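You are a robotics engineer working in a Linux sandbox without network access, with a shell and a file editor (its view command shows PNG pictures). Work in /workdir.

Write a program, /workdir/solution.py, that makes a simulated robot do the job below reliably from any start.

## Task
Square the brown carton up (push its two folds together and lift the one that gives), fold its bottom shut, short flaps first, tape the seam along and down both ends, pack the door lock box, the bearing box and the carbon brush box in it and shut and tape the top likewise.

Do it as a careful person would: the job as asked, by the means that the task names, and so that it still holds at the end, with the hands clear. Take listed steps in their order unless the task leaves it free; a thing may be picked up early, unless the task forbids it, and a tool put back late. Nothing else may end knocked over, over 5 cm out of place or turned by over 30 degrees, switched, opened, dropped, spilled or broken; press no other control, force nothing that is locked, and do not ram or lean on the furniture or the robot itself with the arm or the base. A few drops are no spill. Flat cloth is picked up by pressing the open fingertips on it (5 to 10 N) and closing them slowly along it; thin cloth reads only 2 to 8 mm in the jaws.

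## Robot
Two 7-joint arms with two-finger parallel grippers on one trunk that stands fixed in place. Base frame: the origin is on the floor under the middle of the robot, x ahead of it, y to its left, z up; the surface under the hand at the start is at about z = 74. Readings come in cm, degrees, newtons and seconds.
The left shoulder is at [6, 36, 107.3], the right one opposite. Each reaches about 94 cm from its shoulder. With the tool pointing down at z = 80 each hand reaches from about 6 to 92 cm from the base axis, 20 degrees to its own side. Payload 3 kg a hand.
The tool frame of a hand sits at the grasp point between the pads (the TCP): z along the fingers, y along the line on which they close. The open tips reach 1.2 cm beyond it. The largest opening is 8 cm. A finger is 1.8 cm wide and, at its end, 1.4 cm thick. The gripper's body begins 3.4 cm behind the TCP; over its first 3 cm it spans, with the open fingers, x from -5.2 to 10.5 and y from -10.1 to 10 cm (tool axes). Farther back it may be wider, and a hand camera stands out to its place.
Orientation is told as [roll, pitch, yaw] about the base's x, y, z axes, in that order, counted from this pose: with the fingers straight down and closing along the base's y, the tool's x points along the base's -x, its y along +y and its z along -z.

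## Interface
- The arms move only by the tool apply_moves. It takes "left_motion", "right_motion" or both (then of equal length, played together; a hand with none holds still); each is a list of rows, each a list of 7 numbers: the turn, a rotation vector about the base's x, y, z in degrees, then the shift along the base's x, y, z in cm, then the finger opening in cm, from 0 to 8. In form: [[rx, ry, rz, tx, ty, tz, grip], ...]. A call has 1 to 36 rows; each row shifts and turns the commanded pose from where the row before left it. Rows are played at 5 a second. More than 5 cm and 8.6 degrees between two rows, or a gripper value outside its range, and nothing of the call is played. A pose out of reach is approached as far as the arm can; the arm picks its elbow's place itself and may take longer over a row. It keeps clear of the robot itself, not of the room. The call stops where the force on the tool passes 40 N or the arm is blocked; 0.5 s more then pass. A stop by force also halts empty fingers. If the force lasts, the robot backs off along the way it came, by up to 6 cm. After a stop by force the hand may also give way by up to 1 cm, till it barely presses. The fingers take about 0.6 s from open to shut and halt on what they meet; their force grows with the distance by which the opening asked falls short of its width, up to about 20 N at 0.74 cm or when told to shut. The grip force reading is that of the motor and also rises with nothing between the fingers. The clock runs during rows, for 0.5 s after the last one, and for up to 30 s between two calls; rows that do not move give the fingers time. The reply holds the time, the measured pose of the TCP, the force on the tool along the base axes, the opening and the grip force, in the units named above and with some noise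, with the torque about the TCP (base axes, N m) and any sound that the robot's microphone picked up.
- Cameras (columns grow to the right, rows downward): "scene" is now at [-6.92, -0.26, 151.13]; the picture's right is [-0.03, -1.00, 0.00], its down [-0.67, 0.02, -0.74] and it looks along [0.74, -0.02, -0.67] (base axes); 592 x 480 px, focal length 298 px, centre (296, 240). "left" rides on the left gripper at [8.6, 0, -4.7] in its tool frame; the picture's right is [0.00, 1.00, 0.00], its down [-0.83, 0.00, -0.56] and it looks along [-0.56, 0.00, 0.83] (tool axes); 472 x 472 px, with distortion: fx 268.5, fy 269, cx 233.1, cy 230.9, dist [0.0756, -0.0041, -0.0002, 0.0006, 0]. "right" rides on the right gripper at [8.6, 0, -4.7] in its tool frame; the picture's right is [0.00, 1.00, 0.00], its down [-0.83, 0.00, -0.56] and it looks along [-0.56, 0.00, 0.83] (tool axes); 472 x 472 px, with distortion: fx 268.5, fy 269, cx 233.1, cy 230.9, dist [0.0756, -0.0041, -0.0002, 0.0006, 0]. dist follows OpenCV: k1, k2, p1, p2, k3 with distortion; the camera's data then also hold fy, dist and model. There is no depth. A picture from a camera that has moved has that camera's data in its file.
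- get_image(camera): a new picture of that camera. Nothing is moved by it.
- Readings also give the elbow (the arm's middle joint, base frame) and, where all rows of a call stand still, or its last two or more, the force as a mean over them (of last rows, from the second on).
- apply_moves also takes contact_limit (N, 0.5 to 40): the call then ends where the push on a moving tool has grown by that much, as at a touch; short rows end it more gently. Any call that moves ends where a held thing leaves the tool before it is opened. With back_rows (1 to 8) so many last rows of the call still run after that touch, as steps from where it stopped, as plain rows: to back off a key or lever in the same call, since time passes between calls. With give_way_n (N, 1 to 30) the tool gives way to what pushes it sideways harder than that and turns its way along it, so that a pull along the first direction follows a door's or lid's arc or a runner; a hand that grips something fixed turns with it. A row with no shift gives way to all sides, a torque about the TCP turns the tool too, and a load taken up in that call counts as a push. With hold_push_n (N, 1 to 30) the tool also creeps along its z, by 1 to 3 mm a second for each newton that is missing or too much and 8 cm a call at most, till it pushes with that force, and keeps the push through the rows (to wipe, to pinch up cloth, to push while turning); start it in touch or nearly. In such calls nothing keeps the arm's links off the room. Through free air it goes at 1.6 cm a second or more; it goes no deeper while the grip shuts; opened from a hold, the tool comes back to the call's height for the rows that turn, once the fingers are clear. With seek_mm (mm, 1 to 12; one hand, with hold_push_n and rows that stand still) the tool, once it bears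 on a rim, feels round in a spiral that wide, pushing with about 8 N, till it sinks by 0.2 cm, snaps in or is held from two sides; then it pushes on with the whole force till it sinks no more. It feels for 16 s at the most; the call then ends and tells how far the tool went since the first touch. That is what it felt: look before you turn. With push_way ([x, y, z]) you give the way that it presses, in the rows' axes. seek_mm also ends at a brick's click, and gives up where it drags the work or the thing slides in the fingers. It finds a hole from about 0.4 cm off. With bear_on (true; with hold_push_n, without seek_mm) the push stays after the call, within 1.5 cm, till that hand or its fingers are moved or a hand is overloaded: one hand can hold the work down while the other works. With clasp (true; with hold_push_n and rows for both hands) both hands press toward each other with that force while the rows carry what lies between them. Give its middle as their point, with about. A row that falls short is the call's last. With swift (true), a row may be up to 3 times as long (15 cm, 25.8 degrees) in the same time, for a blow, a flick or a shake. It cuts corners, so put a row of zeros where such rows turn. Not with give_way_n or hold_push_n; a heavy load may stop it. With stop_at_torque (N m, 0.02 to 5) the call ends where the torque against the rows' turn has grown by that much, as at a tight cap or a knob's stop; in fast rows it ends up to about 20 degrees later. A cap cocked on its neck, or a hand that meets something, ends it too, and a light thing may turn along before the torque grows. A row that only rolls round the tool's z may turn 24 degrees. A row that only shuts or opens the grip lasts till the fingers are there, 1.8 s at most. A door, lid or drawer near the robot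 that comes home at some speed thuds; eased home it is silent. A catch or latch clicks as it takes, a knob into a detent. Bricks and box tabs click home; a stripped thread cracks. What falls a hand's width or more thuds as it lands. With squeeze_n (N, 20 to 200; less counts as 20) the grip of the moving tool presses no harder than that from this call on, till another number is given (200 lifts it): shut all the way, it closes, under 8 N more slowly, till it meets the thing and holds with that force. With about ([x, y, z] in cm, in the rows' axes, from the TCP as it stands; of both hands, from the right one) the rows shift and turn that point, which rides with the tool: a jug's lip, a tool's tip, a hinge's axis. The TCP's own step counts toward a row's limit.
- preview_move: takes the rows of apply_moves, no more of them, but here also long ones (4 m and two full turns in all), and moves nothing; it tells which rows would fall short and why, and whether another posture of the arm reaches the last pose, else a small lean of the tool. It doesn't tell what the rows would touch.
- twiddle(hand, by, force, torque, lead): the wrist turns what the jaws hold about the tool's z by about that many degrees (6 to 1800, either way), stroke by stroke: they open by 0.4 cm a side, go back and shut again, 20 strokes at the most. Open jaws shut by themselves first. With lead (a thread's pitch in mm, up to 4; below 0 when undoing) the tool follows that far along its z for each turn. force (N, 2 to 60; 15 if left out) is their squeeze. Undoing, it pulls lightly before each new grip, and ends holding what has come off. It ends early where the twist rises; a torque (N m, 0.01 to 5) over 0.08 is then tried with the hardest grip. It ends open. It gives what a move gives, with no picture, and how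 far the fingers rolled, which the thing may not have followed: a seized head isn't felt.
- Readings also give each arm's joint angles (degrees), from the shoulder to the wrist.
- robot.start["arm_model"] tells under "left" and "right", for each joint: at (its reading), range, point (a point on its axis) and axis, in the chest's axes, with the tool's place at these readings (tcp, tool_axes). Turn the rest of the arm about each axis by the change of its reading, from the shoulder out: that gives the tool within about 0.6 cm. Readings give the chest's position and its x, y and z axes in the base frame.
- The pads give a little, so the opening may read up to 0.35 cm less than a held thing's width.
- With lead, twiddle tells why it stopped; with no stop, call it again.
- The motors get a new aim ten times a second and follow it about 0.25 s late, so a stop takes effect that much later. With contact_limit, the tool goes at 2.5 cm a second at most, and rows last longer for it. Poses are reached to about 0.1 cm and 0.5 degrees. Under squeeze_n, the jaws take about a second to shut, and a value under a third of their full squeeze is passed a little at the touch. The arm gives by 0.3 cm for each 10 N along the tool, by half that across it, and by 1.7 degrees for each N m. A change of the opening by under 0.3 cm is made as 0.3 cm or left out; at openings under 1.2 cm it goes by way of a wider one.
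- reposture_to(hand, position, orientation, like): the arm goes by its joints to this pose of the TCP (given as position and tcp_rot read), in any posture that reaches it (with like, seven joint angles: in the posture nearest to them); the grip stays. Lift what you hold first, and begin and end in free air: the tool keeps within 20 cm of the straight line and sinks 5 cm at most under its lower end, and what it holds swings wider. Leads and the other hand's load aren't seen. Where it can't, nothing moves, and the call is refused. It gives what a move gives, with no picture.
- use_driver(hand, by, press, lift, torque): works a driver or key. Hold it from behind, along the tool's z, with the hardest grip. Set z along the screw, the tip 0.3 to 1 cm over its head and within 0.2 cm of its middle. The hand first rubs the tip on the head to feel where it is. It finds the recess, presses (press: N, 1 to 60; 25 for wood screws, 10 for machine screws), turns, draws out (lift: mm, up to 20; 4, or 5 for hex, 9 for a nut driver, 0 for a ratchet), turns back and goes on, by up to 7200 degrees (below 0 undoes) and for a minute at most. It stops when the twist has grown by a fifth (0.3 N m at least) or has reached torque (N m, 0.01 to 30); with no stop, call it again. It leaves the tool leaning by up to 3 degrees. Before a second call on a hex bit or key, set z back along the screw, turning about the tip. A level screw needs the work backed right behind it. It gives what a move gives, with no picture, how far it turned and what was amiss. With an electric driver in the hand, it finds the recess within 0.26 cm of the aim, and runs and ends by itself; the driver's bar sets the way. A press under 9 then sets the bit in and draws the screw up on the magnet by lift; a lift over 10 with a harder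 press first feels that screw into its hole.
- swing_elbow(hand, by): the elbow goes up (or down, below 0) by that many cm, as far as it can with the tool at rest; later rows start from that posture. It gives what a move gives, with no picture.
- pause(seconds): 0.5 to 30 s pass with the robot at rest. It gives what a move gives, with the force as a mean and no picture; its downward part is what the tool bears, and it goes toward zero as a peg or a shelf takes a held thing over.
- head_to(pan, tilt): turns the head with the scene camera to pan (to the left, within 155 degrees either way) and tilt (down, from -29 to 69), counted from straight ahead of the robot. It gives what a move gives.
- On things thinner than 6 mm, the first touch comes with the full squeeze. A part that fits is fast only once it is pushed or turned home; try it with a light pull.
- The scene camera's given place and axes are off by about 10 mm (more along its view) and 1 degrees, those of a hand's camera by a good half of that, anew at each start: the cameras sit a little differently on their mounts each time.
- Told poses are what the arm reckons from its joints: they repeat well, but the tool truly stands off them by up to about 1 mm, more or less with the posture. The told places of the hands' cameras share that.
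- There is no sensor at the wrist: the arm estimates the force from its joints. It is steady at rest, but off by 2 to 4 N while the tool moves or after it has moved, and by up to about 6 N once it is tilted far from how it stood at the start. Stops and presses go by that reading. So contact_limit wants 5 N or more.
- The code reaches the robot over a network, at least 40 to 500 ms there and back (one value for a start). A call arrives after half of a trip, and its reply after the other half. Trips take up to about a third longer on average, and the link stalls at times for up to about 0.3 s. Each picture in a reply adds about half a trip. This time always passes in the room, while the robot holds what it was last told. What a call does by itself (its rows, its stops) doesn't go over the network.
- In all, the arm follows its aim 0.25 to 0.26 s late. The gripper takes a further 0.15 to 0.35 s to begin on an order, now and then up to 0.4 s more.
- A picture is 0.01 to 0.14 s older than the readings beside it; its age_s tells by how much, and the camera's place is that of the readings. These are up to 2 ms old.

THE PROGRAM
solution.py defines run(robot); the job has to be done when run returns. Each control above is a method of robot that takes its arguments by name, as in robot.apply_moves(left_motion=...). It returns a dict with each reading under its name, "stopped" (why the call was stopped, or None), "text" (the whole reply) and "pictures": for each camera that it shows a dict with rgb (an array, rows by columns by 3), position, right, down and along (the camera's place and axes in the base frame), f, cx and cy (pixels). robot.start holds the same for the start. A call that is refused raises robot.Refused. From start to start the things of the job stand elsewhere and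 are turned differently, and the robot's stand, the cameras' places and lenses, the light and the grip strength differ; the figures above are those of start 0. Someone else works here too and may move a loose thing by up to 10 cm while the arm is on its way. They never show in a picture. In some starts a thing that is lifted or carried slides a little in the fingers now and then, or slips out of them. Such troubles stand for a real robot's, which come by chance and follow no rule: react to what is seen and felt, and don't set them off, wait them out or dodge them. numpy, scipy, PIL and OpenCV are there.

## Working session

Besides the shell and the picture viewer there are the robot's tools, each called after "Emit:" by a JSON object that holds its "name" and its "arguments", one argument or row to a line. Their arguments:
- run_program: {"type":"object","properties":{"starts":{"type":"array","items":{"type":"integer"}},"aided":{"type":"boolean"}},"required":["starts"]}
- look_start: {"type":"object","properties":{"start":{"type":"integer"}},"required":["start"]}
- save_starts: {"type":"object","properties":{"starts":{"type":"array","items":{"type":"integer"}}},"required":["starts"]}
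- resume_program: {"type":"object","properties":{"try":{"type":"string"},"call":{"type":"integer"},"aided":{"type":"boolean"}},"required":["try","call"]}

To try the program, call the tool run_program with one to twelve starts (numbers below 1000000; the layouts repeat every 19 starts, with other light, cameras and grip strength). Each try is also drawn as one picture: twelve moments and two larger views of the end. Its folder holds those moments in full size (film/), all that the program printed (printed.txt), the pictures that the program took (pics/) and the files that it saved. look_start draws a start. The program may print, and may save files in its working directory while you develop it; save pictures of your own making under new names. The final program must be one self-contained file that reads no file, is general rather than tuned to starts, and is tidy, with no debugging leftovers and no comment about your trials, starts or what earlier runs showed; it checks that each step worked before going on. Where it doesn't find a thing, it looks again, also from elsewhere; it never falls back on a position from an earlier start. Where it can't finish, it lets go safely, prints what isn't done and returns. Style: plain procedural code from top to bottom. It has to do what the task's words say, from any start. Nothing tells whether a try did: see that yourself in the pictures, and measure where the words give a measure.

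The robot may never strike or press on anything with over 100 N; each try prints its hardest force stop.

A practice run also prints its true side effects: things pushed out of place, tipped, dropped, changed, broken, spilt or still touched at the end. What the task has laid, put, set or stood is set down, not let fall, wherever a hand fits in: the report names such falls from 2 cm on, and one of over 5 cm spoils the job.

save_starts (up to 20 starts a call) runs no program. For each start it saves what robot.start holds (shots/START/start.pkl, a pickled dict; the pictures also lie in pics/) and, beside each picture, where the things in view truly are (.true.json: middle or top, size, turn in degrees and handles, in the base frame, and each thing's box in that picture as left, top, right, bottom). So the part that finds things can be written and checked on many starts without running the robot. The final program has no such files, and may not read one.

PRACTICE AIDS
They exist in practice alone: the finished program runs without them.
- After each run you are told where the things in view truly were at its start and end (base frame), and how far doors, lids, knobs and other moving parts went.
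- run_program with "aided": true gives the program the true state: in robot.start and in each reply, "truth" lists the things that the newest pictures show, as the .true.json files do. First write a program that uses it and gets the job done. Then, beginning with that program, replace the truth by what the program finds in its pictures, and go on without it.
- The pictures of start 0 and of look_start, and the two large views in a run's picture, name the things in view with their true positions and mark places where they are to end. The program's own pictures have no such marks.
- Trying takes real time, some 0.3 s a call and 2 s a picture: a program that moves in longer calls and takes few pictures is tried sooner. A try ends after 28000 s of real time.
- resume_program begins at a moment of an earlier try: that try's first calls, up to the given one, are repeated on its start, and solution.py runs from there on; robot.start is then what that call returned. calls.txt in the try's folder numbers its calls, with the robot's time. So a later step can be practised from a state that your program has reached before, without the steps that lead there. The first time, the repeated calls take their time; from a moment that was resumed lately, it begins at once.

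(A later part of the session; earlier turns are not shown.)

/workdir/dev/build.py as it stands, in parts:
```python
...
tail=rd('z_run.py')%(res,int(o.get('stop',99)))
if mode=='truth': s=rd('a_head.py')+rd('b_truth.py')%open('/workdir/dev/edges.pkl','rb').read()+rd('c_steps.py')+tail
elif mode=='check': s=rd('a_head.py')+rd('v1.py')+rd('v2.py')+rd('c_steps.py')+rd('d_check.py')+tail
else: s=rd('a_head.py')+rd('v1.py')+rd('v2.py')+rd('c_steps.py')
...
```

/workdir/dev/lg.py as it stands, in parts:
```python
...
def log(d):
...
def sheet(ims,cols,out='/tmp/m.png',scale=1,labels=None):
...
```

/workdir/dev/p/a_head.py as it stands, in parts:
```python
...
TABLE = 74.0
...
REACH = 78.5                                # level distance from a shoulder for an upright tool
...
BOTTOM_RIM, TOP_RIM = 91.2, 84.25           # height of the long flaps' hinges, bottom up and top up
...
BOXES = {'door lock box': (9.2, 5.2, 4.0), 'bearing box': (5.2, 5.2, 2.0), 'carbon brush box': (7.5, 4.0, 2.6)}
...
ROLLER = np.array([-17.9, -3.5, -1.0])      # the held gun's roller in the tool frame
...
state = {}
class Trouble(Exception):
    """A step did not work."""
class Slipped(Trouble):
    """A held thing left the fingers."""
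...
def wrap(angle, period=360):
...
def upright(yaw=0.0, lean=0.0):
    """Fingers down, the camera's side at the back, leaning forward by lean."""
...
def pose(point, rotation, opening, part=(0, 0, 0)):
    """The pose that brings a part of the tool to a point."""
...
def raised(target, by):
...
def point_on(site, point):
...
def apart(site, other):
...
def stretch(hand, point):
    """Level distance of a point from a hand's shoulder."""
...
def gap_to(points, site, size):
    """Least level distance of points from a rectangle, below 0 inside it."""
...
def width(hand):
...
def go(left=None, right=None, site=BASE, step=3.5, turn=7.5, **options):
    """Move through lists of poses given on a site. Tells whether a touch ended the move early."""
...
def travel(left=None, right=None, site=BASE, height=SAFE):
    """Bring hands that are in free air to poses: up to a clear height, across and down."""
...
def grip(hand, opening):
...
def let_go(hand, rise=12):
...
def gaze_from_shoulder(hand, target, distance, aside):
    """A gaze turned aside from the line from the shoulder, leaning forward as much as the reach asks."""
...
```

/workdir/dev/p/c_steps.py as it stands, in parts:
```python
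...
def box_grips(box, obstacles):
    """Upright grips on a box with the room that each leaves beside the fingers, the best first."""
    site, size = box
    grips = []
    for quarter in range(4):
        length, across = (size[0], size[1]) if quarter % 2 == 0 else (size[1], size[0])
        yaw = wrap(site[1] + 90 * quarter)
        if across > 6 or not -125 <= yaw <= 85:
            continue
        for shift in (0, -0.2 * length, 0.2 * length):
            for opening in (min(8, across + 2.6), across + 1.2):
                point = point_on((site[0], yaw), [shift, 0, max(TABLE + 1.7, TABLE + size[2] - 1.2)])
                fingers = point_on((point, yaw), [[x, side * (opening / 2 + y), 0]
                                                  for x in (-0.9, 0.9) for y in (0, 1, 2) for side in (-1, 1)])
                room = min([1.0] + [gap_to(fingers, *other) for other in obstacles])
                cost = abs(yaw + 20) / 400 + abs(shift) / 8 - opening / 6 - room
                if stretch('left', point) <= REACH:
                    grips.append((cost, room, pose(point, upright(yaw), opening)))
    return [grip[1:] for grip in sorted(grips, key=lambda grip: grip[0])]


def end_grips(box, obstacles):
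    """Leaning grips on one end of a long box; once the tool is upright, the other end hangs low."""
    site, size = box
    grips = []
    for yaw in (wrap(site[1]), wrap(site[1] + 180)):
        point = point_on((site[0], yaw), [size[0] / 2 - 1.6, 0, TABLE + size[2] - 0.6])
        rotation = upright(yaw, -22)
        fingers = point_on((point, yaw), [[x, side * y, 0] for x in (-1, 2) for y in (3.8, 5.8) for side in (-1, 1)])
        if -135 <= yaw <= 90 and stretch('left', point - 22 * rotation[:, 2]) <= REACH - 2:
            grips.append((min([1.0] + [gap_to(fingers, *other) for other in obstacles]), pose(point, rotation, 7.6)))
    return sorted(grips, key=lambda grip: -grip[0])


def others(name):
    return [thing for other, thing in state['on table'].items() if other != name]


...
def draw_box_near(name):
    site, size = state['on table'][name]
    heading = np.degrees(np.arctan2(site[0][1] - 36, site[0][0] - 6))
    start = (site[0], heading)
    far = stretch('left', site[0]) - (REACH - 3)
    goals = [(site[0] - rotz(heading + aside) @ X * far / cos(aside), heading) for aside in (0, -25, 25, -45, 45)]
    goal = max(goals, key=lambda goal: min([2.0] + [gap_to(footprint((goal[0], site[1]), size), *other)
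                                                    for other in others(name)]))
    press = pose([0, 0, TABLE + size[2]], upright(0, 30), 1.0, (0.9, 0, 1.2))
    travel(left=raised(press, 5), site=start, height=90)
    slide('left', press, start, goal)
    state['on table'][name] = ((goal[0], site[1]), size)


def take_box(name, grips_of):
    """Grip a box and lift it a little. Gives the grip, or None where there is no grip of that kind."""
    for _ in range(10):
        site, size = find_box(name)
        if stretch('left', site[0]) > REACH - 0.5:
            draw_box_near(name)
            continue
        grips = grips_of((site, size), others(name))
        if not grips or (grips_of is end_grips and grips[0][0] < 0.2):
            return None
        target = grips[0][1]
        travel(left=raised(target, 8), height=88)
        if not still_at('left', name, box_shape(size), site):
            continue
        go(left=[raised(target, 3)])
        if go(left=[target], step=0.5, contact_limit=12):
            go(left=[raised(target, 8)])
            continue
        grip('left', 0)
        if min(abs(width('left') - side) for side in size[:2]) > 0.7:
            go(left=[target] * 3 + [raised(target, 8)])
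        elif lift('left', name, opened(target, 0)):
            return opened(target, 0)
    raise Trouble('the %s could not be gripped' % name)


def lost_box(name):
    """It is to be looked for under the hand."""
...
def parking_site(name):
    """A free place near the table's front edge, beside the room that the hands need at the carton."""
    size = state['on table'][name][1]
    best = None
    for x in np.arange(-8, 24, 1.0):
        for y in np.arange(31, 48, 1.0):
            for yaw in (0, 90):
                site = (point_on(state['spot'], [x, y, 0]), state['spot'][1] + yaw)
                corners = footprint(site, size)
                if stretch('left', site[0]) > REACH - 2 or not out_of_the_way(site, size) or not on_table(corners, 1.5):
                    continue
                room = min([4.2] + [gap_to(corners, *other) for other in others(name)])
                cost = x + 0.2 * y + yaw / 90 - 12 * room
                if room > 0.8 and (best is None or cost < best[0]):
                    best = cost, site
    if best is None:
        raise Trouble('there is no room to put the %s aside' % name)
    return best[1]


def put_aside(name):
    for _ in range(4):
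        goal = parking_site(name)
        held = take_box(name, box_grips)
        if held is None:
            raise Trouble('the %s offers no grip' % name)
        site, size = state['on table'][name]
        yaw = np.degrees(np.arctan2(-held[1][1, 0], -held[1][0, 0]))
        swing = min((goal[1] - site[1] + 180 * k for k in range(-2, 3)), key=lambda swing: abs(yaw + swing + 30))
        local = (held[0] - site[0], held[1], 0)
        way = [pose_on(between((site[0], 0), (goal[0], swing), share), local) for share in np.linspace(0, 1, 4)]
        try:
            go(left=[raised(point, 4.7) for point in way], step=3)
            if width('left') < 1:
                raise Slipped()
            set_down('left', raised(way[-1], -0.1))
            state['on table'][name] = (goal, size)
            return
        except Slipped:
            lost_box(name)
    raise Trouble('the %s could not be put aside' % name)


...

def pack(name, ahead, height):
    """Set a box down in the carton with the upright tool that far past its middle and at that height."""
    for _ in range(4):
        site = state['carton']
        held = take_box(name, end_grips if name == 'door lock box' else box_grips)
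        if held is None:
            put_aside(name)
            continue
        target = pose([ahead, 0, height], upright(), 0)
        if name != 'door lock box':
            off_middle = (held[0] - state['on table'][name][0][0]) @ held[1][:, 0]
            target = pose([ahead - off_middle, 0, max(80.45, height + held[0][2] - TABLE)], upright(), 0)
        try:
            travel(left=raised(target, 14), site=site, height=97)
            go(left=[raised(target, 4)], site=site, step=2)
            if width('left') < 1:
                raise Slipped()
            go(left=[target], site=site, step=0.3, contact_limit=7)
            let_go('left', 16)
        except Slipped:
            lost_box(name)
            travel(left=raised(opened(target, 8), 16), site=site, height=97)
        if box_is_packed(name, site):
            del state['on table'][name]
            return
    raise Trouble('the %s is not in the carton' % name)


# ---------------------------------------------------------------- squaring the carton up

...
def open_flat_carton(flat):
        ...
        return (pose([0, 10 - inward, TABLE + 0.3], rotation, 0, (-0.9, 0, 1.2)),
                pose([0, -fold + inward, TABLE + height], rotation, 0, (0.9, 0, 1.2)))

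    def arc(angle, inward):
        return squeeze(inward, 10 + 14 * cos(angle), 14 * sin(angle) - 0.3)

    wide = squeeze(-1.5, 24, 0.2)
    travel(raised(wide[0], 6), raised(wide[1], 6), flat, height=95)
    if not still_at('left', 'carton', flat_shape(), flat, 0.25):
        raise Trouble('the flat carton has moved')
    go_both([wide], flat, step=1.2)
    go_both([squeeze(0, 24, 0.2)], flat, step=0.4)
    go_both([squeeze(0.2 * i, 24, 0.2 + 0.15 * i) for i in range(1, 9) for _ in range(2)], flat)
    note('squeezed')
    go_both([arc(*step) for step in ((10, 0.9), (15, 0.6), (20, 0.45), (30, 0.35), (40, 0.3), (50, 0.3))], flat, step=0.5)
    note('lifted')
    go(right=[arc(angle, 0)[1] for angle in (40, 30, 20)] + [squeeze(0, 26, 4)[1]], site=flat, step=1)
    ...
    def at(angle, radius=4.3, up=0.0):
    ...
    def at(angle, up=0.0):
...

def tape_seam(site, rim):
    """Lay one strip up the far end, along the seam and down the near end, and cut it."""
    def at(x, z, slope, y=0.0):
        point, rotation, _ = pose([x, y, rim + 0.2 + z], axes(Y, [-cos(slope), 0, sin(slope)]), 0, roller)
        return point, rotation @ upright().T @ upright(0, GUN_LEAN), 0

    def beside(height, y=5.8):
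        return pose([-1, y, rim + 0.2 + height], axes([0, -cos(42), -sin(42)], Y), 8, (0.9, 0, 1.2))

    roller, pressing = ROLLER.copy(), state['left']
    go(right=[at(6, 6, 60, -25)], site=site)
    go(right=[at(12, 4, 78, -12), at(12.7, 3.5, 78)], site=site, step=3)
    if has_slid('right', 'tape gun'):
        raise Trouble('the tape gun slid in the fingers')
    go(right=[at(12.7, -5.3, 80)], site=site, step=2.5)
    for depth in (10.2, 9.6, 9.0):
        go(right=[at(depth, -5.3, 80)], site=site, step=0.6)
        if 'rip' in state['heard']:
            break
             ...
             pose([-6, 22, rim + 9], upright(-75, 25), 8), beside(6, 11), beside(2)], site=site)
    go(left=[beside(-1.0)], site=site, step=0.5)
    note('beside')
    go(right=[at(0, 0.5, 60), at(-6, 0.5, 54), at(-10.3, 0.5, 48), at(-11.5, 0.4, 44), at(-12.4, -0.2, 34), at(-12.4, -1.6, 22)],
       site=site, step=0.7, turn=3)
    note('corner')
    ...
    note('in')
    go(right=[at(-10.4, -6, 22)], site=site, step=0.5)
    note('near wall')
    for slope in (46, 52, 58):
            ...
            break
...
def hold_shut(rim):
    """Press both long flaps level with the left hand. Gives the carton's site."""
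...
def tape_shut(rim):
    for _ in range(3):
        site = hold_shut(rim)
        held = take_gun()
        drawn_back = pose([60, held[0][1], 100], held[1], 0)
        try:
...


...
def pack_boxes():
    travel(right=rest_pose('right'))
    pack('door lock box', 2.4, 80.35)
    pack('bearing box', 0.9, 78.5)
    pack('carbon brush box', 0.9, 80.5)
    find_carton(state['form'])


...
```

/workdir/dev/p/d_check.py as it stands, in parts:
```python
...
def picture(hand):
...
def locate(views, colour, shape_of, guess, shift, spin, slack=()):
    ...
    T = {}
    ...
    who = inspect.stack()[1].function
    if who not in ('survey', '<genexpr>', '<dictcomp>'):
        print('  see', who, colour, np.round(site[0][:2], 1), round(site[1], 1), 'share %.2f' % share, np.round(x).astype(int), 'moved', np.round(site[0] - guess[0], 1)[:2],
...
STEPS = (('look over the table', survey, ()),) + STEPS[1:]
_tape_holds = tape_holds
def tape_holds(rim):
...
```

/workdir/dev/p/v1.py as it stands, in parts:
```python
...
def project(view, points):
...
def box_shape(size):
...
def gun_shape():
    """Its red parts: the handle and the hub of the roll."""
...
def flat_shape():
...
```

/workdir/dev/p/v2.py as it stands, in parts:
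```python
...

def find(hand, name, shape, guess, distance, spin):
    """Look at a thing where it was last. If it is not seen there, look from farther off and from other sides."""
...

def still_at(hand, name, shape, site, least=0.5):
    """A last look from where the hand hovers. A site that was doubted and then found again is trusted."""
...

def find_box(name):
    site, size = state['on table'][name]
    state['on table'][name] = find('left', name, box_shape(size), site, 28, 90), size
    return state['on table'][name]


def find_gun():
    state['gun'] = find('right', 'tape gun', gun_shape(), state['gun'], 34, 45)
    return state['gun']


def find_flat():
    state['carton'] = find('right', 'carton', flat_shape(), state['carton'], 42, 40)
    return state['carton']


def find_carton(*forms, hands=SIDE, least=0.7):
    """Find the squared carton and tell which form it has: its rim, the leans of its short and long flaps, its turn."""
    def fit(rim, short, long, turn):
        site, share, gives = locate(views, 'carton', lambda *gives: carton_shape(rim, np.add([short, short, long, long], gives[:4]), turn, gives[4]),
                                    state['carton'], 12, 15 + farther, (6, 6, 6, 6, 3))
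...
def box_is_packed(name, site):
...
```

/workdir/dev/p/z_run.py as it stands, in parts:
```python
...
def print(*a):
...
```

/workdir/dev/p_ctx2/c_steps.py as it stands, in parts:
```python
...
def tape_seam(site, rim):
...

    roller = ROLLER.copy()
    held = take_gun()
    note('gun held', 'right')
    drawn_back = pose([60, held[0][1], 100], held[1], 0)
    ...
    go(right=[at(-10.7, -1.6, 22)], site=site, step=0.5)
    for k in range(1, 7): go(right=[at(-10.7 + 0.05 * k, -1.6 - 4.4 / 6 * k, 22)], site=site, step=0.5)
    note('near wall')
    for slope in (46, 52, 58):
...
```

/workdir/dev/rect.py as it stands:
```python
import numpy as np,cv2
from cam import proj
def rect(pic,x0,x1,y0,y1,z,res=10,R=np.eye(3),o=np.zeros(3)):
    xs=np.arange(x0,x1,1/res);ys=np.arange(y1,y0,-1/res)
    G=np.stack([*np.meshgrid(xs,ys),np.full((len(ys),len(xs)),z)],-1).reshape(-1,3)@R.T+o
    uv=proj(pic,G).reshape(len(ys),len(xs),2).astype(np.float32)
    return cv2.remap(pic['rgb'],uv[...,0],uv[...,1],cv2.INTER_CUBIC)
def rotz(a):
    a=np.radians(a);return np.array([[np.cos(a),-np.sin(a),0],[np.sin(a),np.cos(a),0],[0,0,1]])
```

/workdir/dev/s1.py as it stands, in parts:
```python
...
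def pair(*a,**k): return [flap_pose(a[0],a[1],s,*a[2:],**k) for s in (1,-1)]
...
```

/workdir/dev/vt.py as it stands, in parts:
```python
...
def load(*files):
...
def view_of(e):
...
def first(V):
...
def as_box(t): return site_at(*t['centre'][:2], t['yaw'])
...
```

View /tmp/m.png

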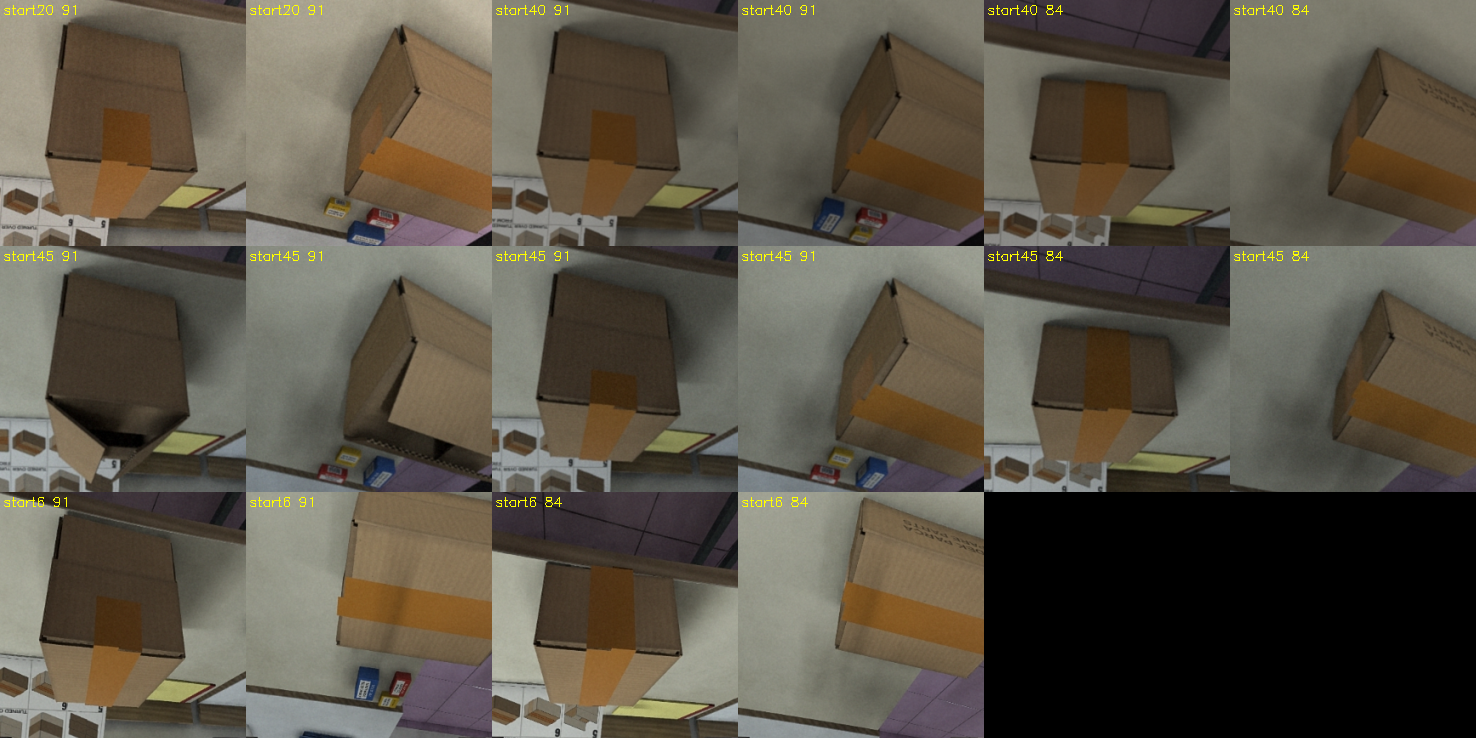

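```bash
cd /workdir/dev; cat > dg.py <<'E'
# digest of runs: surprises only
import sys,re,glob,numpy as np
for d in sorted(glob.glob('/workdir/runs/%s_*'%sys.argv[1])):
    print('==',d[14:]); stage=''; errs={}
    for l in open(d+'/debug.txt'):
        if l.startswith('#'): stage=l.split(' call')[0]; continue
        m=re.match(r'  see (\w+) (.*?) \[.*share (\S+) .*moved \[(.*?)\]( ERR \[(.*?)\])?',l)
        if m:
            mv=np.linalg.norm(np.array(m[4].split(),float)); sh=float(m[3]); e=np.linalg.norm(np.array(m[6].split(),float)) if m[6] else 0
            if m[1]=='fit':
                if sh>0.85 and mv>1.5: print('  ',stage,l.strip()[:90])
            elif mv>1.2 or e>0.7 or sh<(0.75 if m[1]=='find' else 0.3 if m[2]=='carton' else 0.6): print('  ',stage,l.strip()[:110])
        elif l.startswith(('the ','stopped','NOT','ALL','a hand')): print('  ',stage,l.strip()[:130])
        elif l.startswith('tape ['):
            v=np.array(l.strip()[6:-1].split(),float)
            if v.min()<40: print('  ',stage,l.strip())
        elif l.startswith('  seat') and float(l.split()[-1])<0.88: print('  ',stage,l.strip())
E
python dg.py 040 | cut -c1-150
```

```text
== 040_start20
   # 1 make room see find bearing box [73.7 -0.1] -102.8 share 0.99 [] moved [ 1.  -0.7] ERR [-0.05  0.04] -0.8
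   # 2 square the carton up see still_at carton [ 65.2 -10.1] -3.8 share 0.28 [] moved [-0.1 -0. ] ERR [-0.14 -0.13] 0.2
   # 8 pack the boxes seat door lock box 0.221 0.876
   # 8 pack the boxes seat door lock box 0.226 0.858
   # 8 pack the boxes seat door lock box 0.225 0.839
   # 8 pack the boxes seat door lock box 0.228 0.846
   # 8 pack the boxes NOT DONE: pack the boxes - Trouble('the door lock box is not in the carton') | line ['pack_boxes:1195', 'pack:807']
== 040_start24
   # 5 tape the bottom seat tape gun 0.842 0.362
   # 5 tape the bottom the tape gun slid in the fingers
   # 5 tape the bottom see fit carton [58.9 -4.8] -7.9 share 0.94 [ 0  0 -9 -7  2] moved [-5.6  0.8] ERR [0.01 0.
   # 5 tape the bottom see fit carton [58.8 -4.8] -7.8 share 0.89 [ 0  0  6 -1  2] moved [-5.7  0.8] ERR [-0.06  
   # 5 tape the bottom tape [ 2. 35. 64. 65. 62. 65. 66. 54. 61. 59. 14.  7.  3.]
   # 5 tape the bottom NOT DONE: tape the bottom - Trouble('a hand fell 51 cm short of its aim') | line ['tape_shut:1129', 'go:185']
== 040_start40
   # 11 put the gun back ALL DONE 794.8
== 040_start45
   # 5 tape the bottom the tape did not stick
   # 5 tape the bottom tape [ 3.  7.  8.  4. 23. 10.  4.  5.  9.  3.  4.  3.  3.]
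   # 11 put the gun back ALL DONE 937.9
== 040_start6
   # 1 make room the carbon brush box slipped from the fingers
   # 1 make room see find carbon brush box [70.9 20.6] -40.6 share 0.99 [] moved [ 1.2 -1.5] ERR [0.01 0.1 ] -0.6
   # 1 make room see find bearing box [75.3  3.1] -193.1 share 0.99 [] moved [ 1.1 -0.6] ERR [-0.01  0.09] -0.1
   # 1 make room the bearing box slipped from the fingers
   # 1 make room see find bearing box [72.2 14.2] -279.1 share 0.98 [] moved [ 1.3 -5.1] ERR [-0.03  0.06] -1.1
   # 1 make room the bearing box slipped from the fingers
   # 5 tape the bottom a hand fell 7 cm short of its aim
   # 10 tape the top a hand fell 6 cm short of its aim
   # 11 put the gun back ALL DONE 845.0
== 040_start60
   # 5 tape the bottom stopped in row 6 (right hand): the held thing left the tool; the commanded pose is now the measured one
   # 5 tape the bottom tape [ 3.  3.  8. 20. 21. 13. 18. 15.  3. 25.  2.  3.  2.]
   # 5 tape the bottom see find tape gun [ 81.2 -48.7] 39.5 share 0.09 [] moved [13.7 10.6] ERR [-10.49  -9.04] -0.5
   # 5 tape the bottom see find tape gun [ 85.8 -39.3] 13.6 share 0.18 [] moved [18.4 20. ] ERR [-5.84  0.31] -26.4
   # 5 tape the bottom see find tape gun [ 86.9 -39.6] 21.2 share 0.16 [] moved [19.5 19.7] ERR [-4.73  0.05] -18.8
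   # 5 tape the bottom see find tape gun [ 93.8 -32.8] 37.1 share 0.26 [] moved [26.3 26.5]
   # 5 tape the bottom NOT DONE: tape the bottom - Trouble('the tape gun is not to be seen') | line ['tape_shut:1119', 'take_gun:1022', 'find_gun:549'
```

```bash
cd /workdir/dev; python - <<'E'
from lg import *
L=log('040_start60')
G=[e for e in L if 'find_gun' in e['tag']]
for e in G: print(e['truth'].get('red tape gun'))
def crop(e,m=25):
    b=e['truth']['red tape gun']; k=[v for kk,v in b.items() if 'box' in kk][0]
    cx,cy=int((k[0]+k[2])/2),int((k[1]+k[3])/2); r=int(max(k[2]-k[0],k[3]-k[1])/2)+10
    im=cv2.copyMakeBorder(e['pic']['rgb'],200,200,200,200,0)[cy+200-r:cy+200+r,cx+200-r:cx+200+r]
    return cv2.resize(im,(400,400),interpolation=cv2.INTER_CUBIC)
sheet([crop(e) for e in G[:4] if 'red tape gun' in e['truth']],4)
E
```

```text
{'name': 'red tape gun', 'centre': [70.5, -57.0, 76.9], 'size': [30.7, 12.5, 5.8], 'yaw': 12.0, 'tilt': 0, 'foot_top_z': [74.0, 79.8], 'handles': [[61.7, -60.6, 76.9]]}
{'name': 'red tape gun', 'centre': [87.8, -40.6, 76.7], 'size': [30.7, 12.5, 5.8], 'yaw': -140.0, 'tilt': 176, 'foot_top_z': [72.7, 80.8], 'handles': [[96.1, -35.9, 76.1]]}
{'name': 'red tape gun', 'centre': [87.8, -40.6, 76.7], 'size': [30.7, 12.5, 5.8], 'yaw': -140.0, 'tilt': 176, 'foot_top_z': [72.7, 80.8], 'handles': [[96.1, -35.9, 76.1]]}
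{'name': 'red tape gun', 'centre': [87.8, -40.6, 76.7], 'size': [30.7, 12.5, 5.8], 'yaw': -140.0, 'tilt': 176, 'foot_top_z': [72.7, 80.8], 'handles': [[96.1, -35.9, 76.1]]}
NoneTraceback (most recent call last):
  File "<stdin>", line 10, in <module>
  File "<stdin>", line 6, in crop
IndexError: list index out of range
```

View /tmp/m.png

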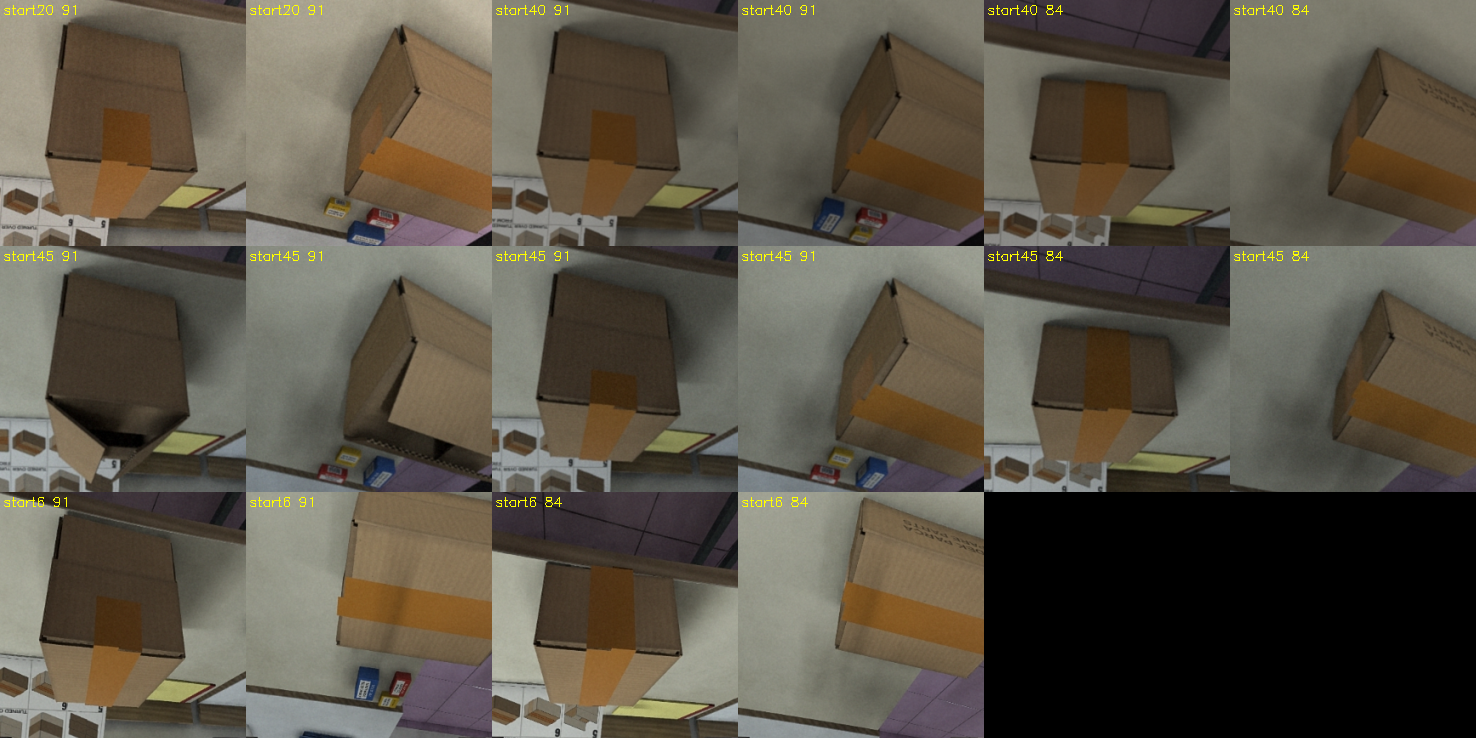

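```bash
cd /workdir/dev; python - <<'E'
from lg import *
from rect import *
L=log('040_start60')
G=[e for e in L if 'find_gun' in e['tag']]
ims=[]
for e in G[:4]:
    t=e['truth']['red tape gun']; ims.append(rect(e['pic'],-18,18,-11,11,77.5,res=14,R=rotz(t['yaw']),o=np.r_[t['centre'][:2],0]))
sheet([ims[0],ims[2],ims[3]],3)
E
```

```text
(no output)
```

View /tmp/m.png

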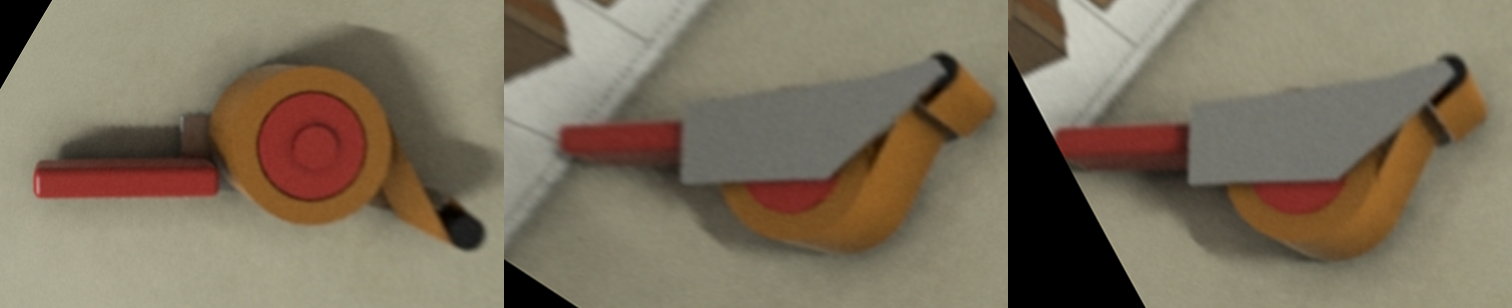

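```bash
cd /workdir/dev; cat > ed.py <<'E'
class F:
    def __init__(self,n): self.n='/workdir/dev/p/'+n; self.s=open(self.n).read()
    def rep(self,a,b):
        assert a in self.s,a
        self.s=self.s.replace(a,b); return self
    def cut(self,a,b,new):
        i=self.s.index(a); j=self.s.index(b,i) if b else len(self.s); self.s=self.s[:i]+new+self.s[j:]; return self
    def save(self): open(self.n,'w').write(self.s)
E
python - <<'E'
from ed import F
f=F('v2.py')
f.cut('def find(hand','def still_at','''def find(hand, name, shapes, guess, distance, spin):
    """Look at a thing where it was last. If it is not seen there, look from farther off and from other sides.

    Gives its site and which of the shapes it has, the first being the likeliest.
    """
    for aside, farther in ((0, 0), (0, 6), (-30, 12), (30, 12), (0, 18)):
        middle = point_on(guess, shapes[0].mean(axis=(0, 1)))
        travel(**{hand: gaze_from_shoulder(hand, middle, distance + farther, aside)}, height=distance + 64)
        views = [picture(hand)]
        fits = [locate(views, name, lambda: shape, guess, 13 + farther, spin) for shape in shapes]
        best = max(range(len(shapes)), key=lambda k: fits[k][1] + 0.06 * (k == 0))
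        site, share, _ = fits[best]
        if share > 0.68 and apart(site, guess) < 12:
            return site, best
        if share > 0.45:
            guess = site
    raise Trouble('the %s is not to be seen' % name)


''')
f.cut('def find_box','def find_carton','''def find_box(name):
    """Its site and its size as it lies, on whichever face that is."""
    site, size = state['on table'][name]
    sizes = [(*sorted(np.delete(size, up), reverse=True), size[up]) for up in (2, 1, 0)]
    site, which = find('left', name, [box_shape(size) for size in sizes], site, 28, 90)
    state['on table'][name] = site, sizes[which]
    return state['on table'][name]


def find_gun():
    state['gun'], _ = find('right', 'tape gun', [gun_shape()], state['gun'], 34, 45)
    return state['gun']


def find_flat():
    state['carton'], _ = find('right', 'carton', [flat_shape()], state['carton'], 42, 40)
    return state['carton']


''')
f.rep("def still_at(hand, name, shape, site, least=0.5)","def still_at(hand, name, shape, site, least=0.5)").save()
f=F('c_steps.py')
f.rep("flat, 0.25)","flat, 0.2)")
f.cut('def end_grips','def others','''def end_grips(box, obstacles):
    """Leaning grips on one end of a long box; once the tool is upright, the other end hangs low."""
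    site, size = box
    grips = []
    for opening in (size[1] + 2.4, size[1] + 1.4):
        for yaw in (wrap(site[1]), wrap(site[1] + 180)):
            point = point_on((site[0], yaw), [size[0] / 2 - 1.6, 0, TABLE + size[2] - 0.6])
            rotation = upright(yaw, -22)
            fingers = point_on((point, yaw), [[x, side * (opening / 2 + y), 0] for x in (-1, 2) for y in (0, 2) for side in (-1, 1)])
            clear = all(gap_to(fingers, *other) > 0.2 for other in obstacles)
            if size[0] > 9 and clear and -135 <= yaw <= 90 and stretch('left', point - 22 * rotation[:, 2]) <= REACH - 2:
                grips.append(pose(point, rotation, opening))
    return grips


''')
f.rep('''"""Upright grips on a box with the room that each leaves beside the fingers, the best first."""''','''"""Upright grips on a box, the best first."""''')
f.rep("grips.append((cost, room, pose(point, upright(yaw), opening)))","grips.append((cost, pose(point, upright(yaw), opening)))")
f.rep("return [grip[1:] for grip in sorted(grips, key=lambda grip: grip[0])]","return [target for _, target in sorted(grips, key=lambda pair: pair[0])]")
f.rep('''def take_box(name, grips_of):
    """Grip a box and lift it a little. Gives the grip, or None where there is no grip of that kind."""''','''def take_box(name, *kinds):
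    """Take a box by the first kind of grip that it offers, and lift it a little. Gives the grip."""''')
f.cut("        if stretch('left', site[0]) > REACH - 0.5:\n            draw_box_near","        travel(left=raised(target, 8)",'''        grips = [target for grips_of in kinds for target in grips_of((site, size), others(name))]
        if not grips:
            draw_box_near(name)
            continue
        target = grips[0]
''')
f.rep("far = stretch('left', site[0]) - (REACH - 3)","far = max(2, stretch('left', site[0]) - (REACH - 3))")
f.rep('''        if held is None:
            raise Trouble('the %s offers no grip' % name)
''','')
f.rep("cost = x + 0.2 * y + yaw / 90 - 12 * room","cost = x + 0.2 * y + yaw / 90 - 20 * room")
f.cut('def pack(','# ---------------------------------------------------------------- squaring','''def lower_into_carton(name, held):
    """Set the held box on the pile in the middle, or beside it where the pile would get too high."""
    site, size = state['on table'][name]
    by_its_end = held[1][2, 2] > -0.99
    ahead = 2.4 if by_its_end else 0.9 - (held[0] - site[0]) @ held[1][:, 0]
    for aside, lowest in ((0, 80.35 if by_its_end else 80.45), (5.4, 81.2), (-5.4, 81.2)):
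        target = pose([ahead, aside, lowest], upright(), 0)
        hanging = held[0][2] - TABLE + 3 * by_its_end
        travel(left=raised(target, 3.5 + hanging), site=state['carton'], height=92 + hanging)
        if width('left') < 1:
            raise Slipped()
        go(left=[target], site=state['carton'], step=0.3, contact_limit=7)
        if by_its_end or state['left'][0][2] - hanging + size[2] < TOP_RIM:
            break
    let_go('left', 96.5 - state['left'][0][2])


def pack(name):
    for _ in range(4):
        held = take_box(name, end_grips, box_grips)
        try:
            lower_into_carton(name, held)
        except Slipped:
            lost_box(name)
            travel(left=pose([1, 0, 96.5], upright(), 8), site=state['carton'], height=97)
        if box_is_packed(name, state['carton']):
            del state['on table'][name]
            return
    raise Trouble('the %s is not in the carton' % name)


''')
f.rep('''    pack('door lock box', 2.4, 80.35)
    pack('bearing box', 0.9, 78.5)
    pack('carbon brush box', 0.9, 80.5)
''','''    for name in BOXES:
        pack(name)
''')
f.rep("def tape_seam(site, rim):","def tape_seam(site, rim, pressing):")
f.rep('''    roller, pressing = ROLLER.copy(), state['left']
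''','''    roller = ROLLER.copy()
    go(left=[pressing], step=0.6)
''')
f.rep('''        site = hold_shut(rim)
''','''        site = hold_shut(rim)
        pressing = state['left']
''')
f.rep("tape_seam(site, rim)\n","tape_seam(site, rim, pressing)\n")
f.rep("    go(right=[at(-10.4, -6, 22)], site=site, step=0.5)\n","    for k in range(1, 7): go(right=[at(-10.7 + 0.05 * k, -1.6 - 4.4 / 6 * k, 22)], site=site, step=0.5)\n")
f.save()
f=F('d_check.py')
f.rep("if who not in ('survey', '<genexpr>', '<dictcomp>'):","if who not in ('survey', '<genexpr>', '<dictcomp>') and share > 0.0:")
f.cut("_tape_holds = tape_holds",None,"").save()
E
grep -n "def travel" -A12 p/a_head.py | head -5; cat > t13.py <<'E'
import vt,time; from vt import *
vt.load('a_head.py','v1.py'); globals().update(vars(vt)); np.set_printoptions(precision=2,suppress=True,linewidth=170)
R={}
for d in ['040_start%d'%s for s in (20,40,45,6)]:
    for e in log(d):
        if 'find_box' in e['tag']:
            state.update(e['state']); v=view_of(e)
            for n,size in BOXES.items():
                if n in e['truth'] and np.linalg.norm(project(v,np.array(e['truth'][n]['centre']))-[233,185])<50:
                    sizes = [(*sorted(np.delete(size, up), reverse=True), size[up]) for up in (2, 1, 0)]
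                    R.setdefault(n,[]).append([locate([v],n,lambda:box_shape(s),as_box(e['truth'][n]),13,90)[1] for s in sizes])
for n,v in R.items(): v=np.array(v); print(n,len(v),v.min(0),v.max(0),(v[:,0]-v[:,1:].max(1)).min())
E
python t13.py
```

```text
193:def travel(left=None, right=None, site=BASE, height=SAFE):
194-    """Bring hands that are in free air to poses: up to a clear height, across and down."""
195-    paths = {}
196-    for hand, target in (('left', left), ('right', right)):
197-        if target:
carbon brush box 9 [0.97 0.3  0.19] [1.   0.79 0.61] 0.19586085115830554
door lock box 15 [0.97 0.31 0.37] [1.   0.7  0.54] 0.2927930391682474
bearing box 12 [0.82 0.29 0.29] [0.99 0.77 0.77] 0.1523107115722483
```

```bash
cd /workdir/dev; python - <<'E'
from ed import F
f=F('c_steps.py')
f.rep('''        hanging = held[0][2] - TABLE + 3 * by_its_end
        travel(left=raised(target, 3.5 + hanging), site=state['carton'], height=92 + hanging)
''','''        travel(left=raised(target, 3.5 + hanging), site=state['carton'], height=94 + hanging)
''').rep("    by_its_end = held[1][2, 2] > -0.99\n","    by_its_end, hanging = held[1][2, 2] > -0.99, held[0][2] - TABLE\n").rep("step=0.3, contact_limit=7)\n        if by","step=0.3, contact_limit=8)\n        if by").save()
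E
python build.py check
```

```text
(no output)
```

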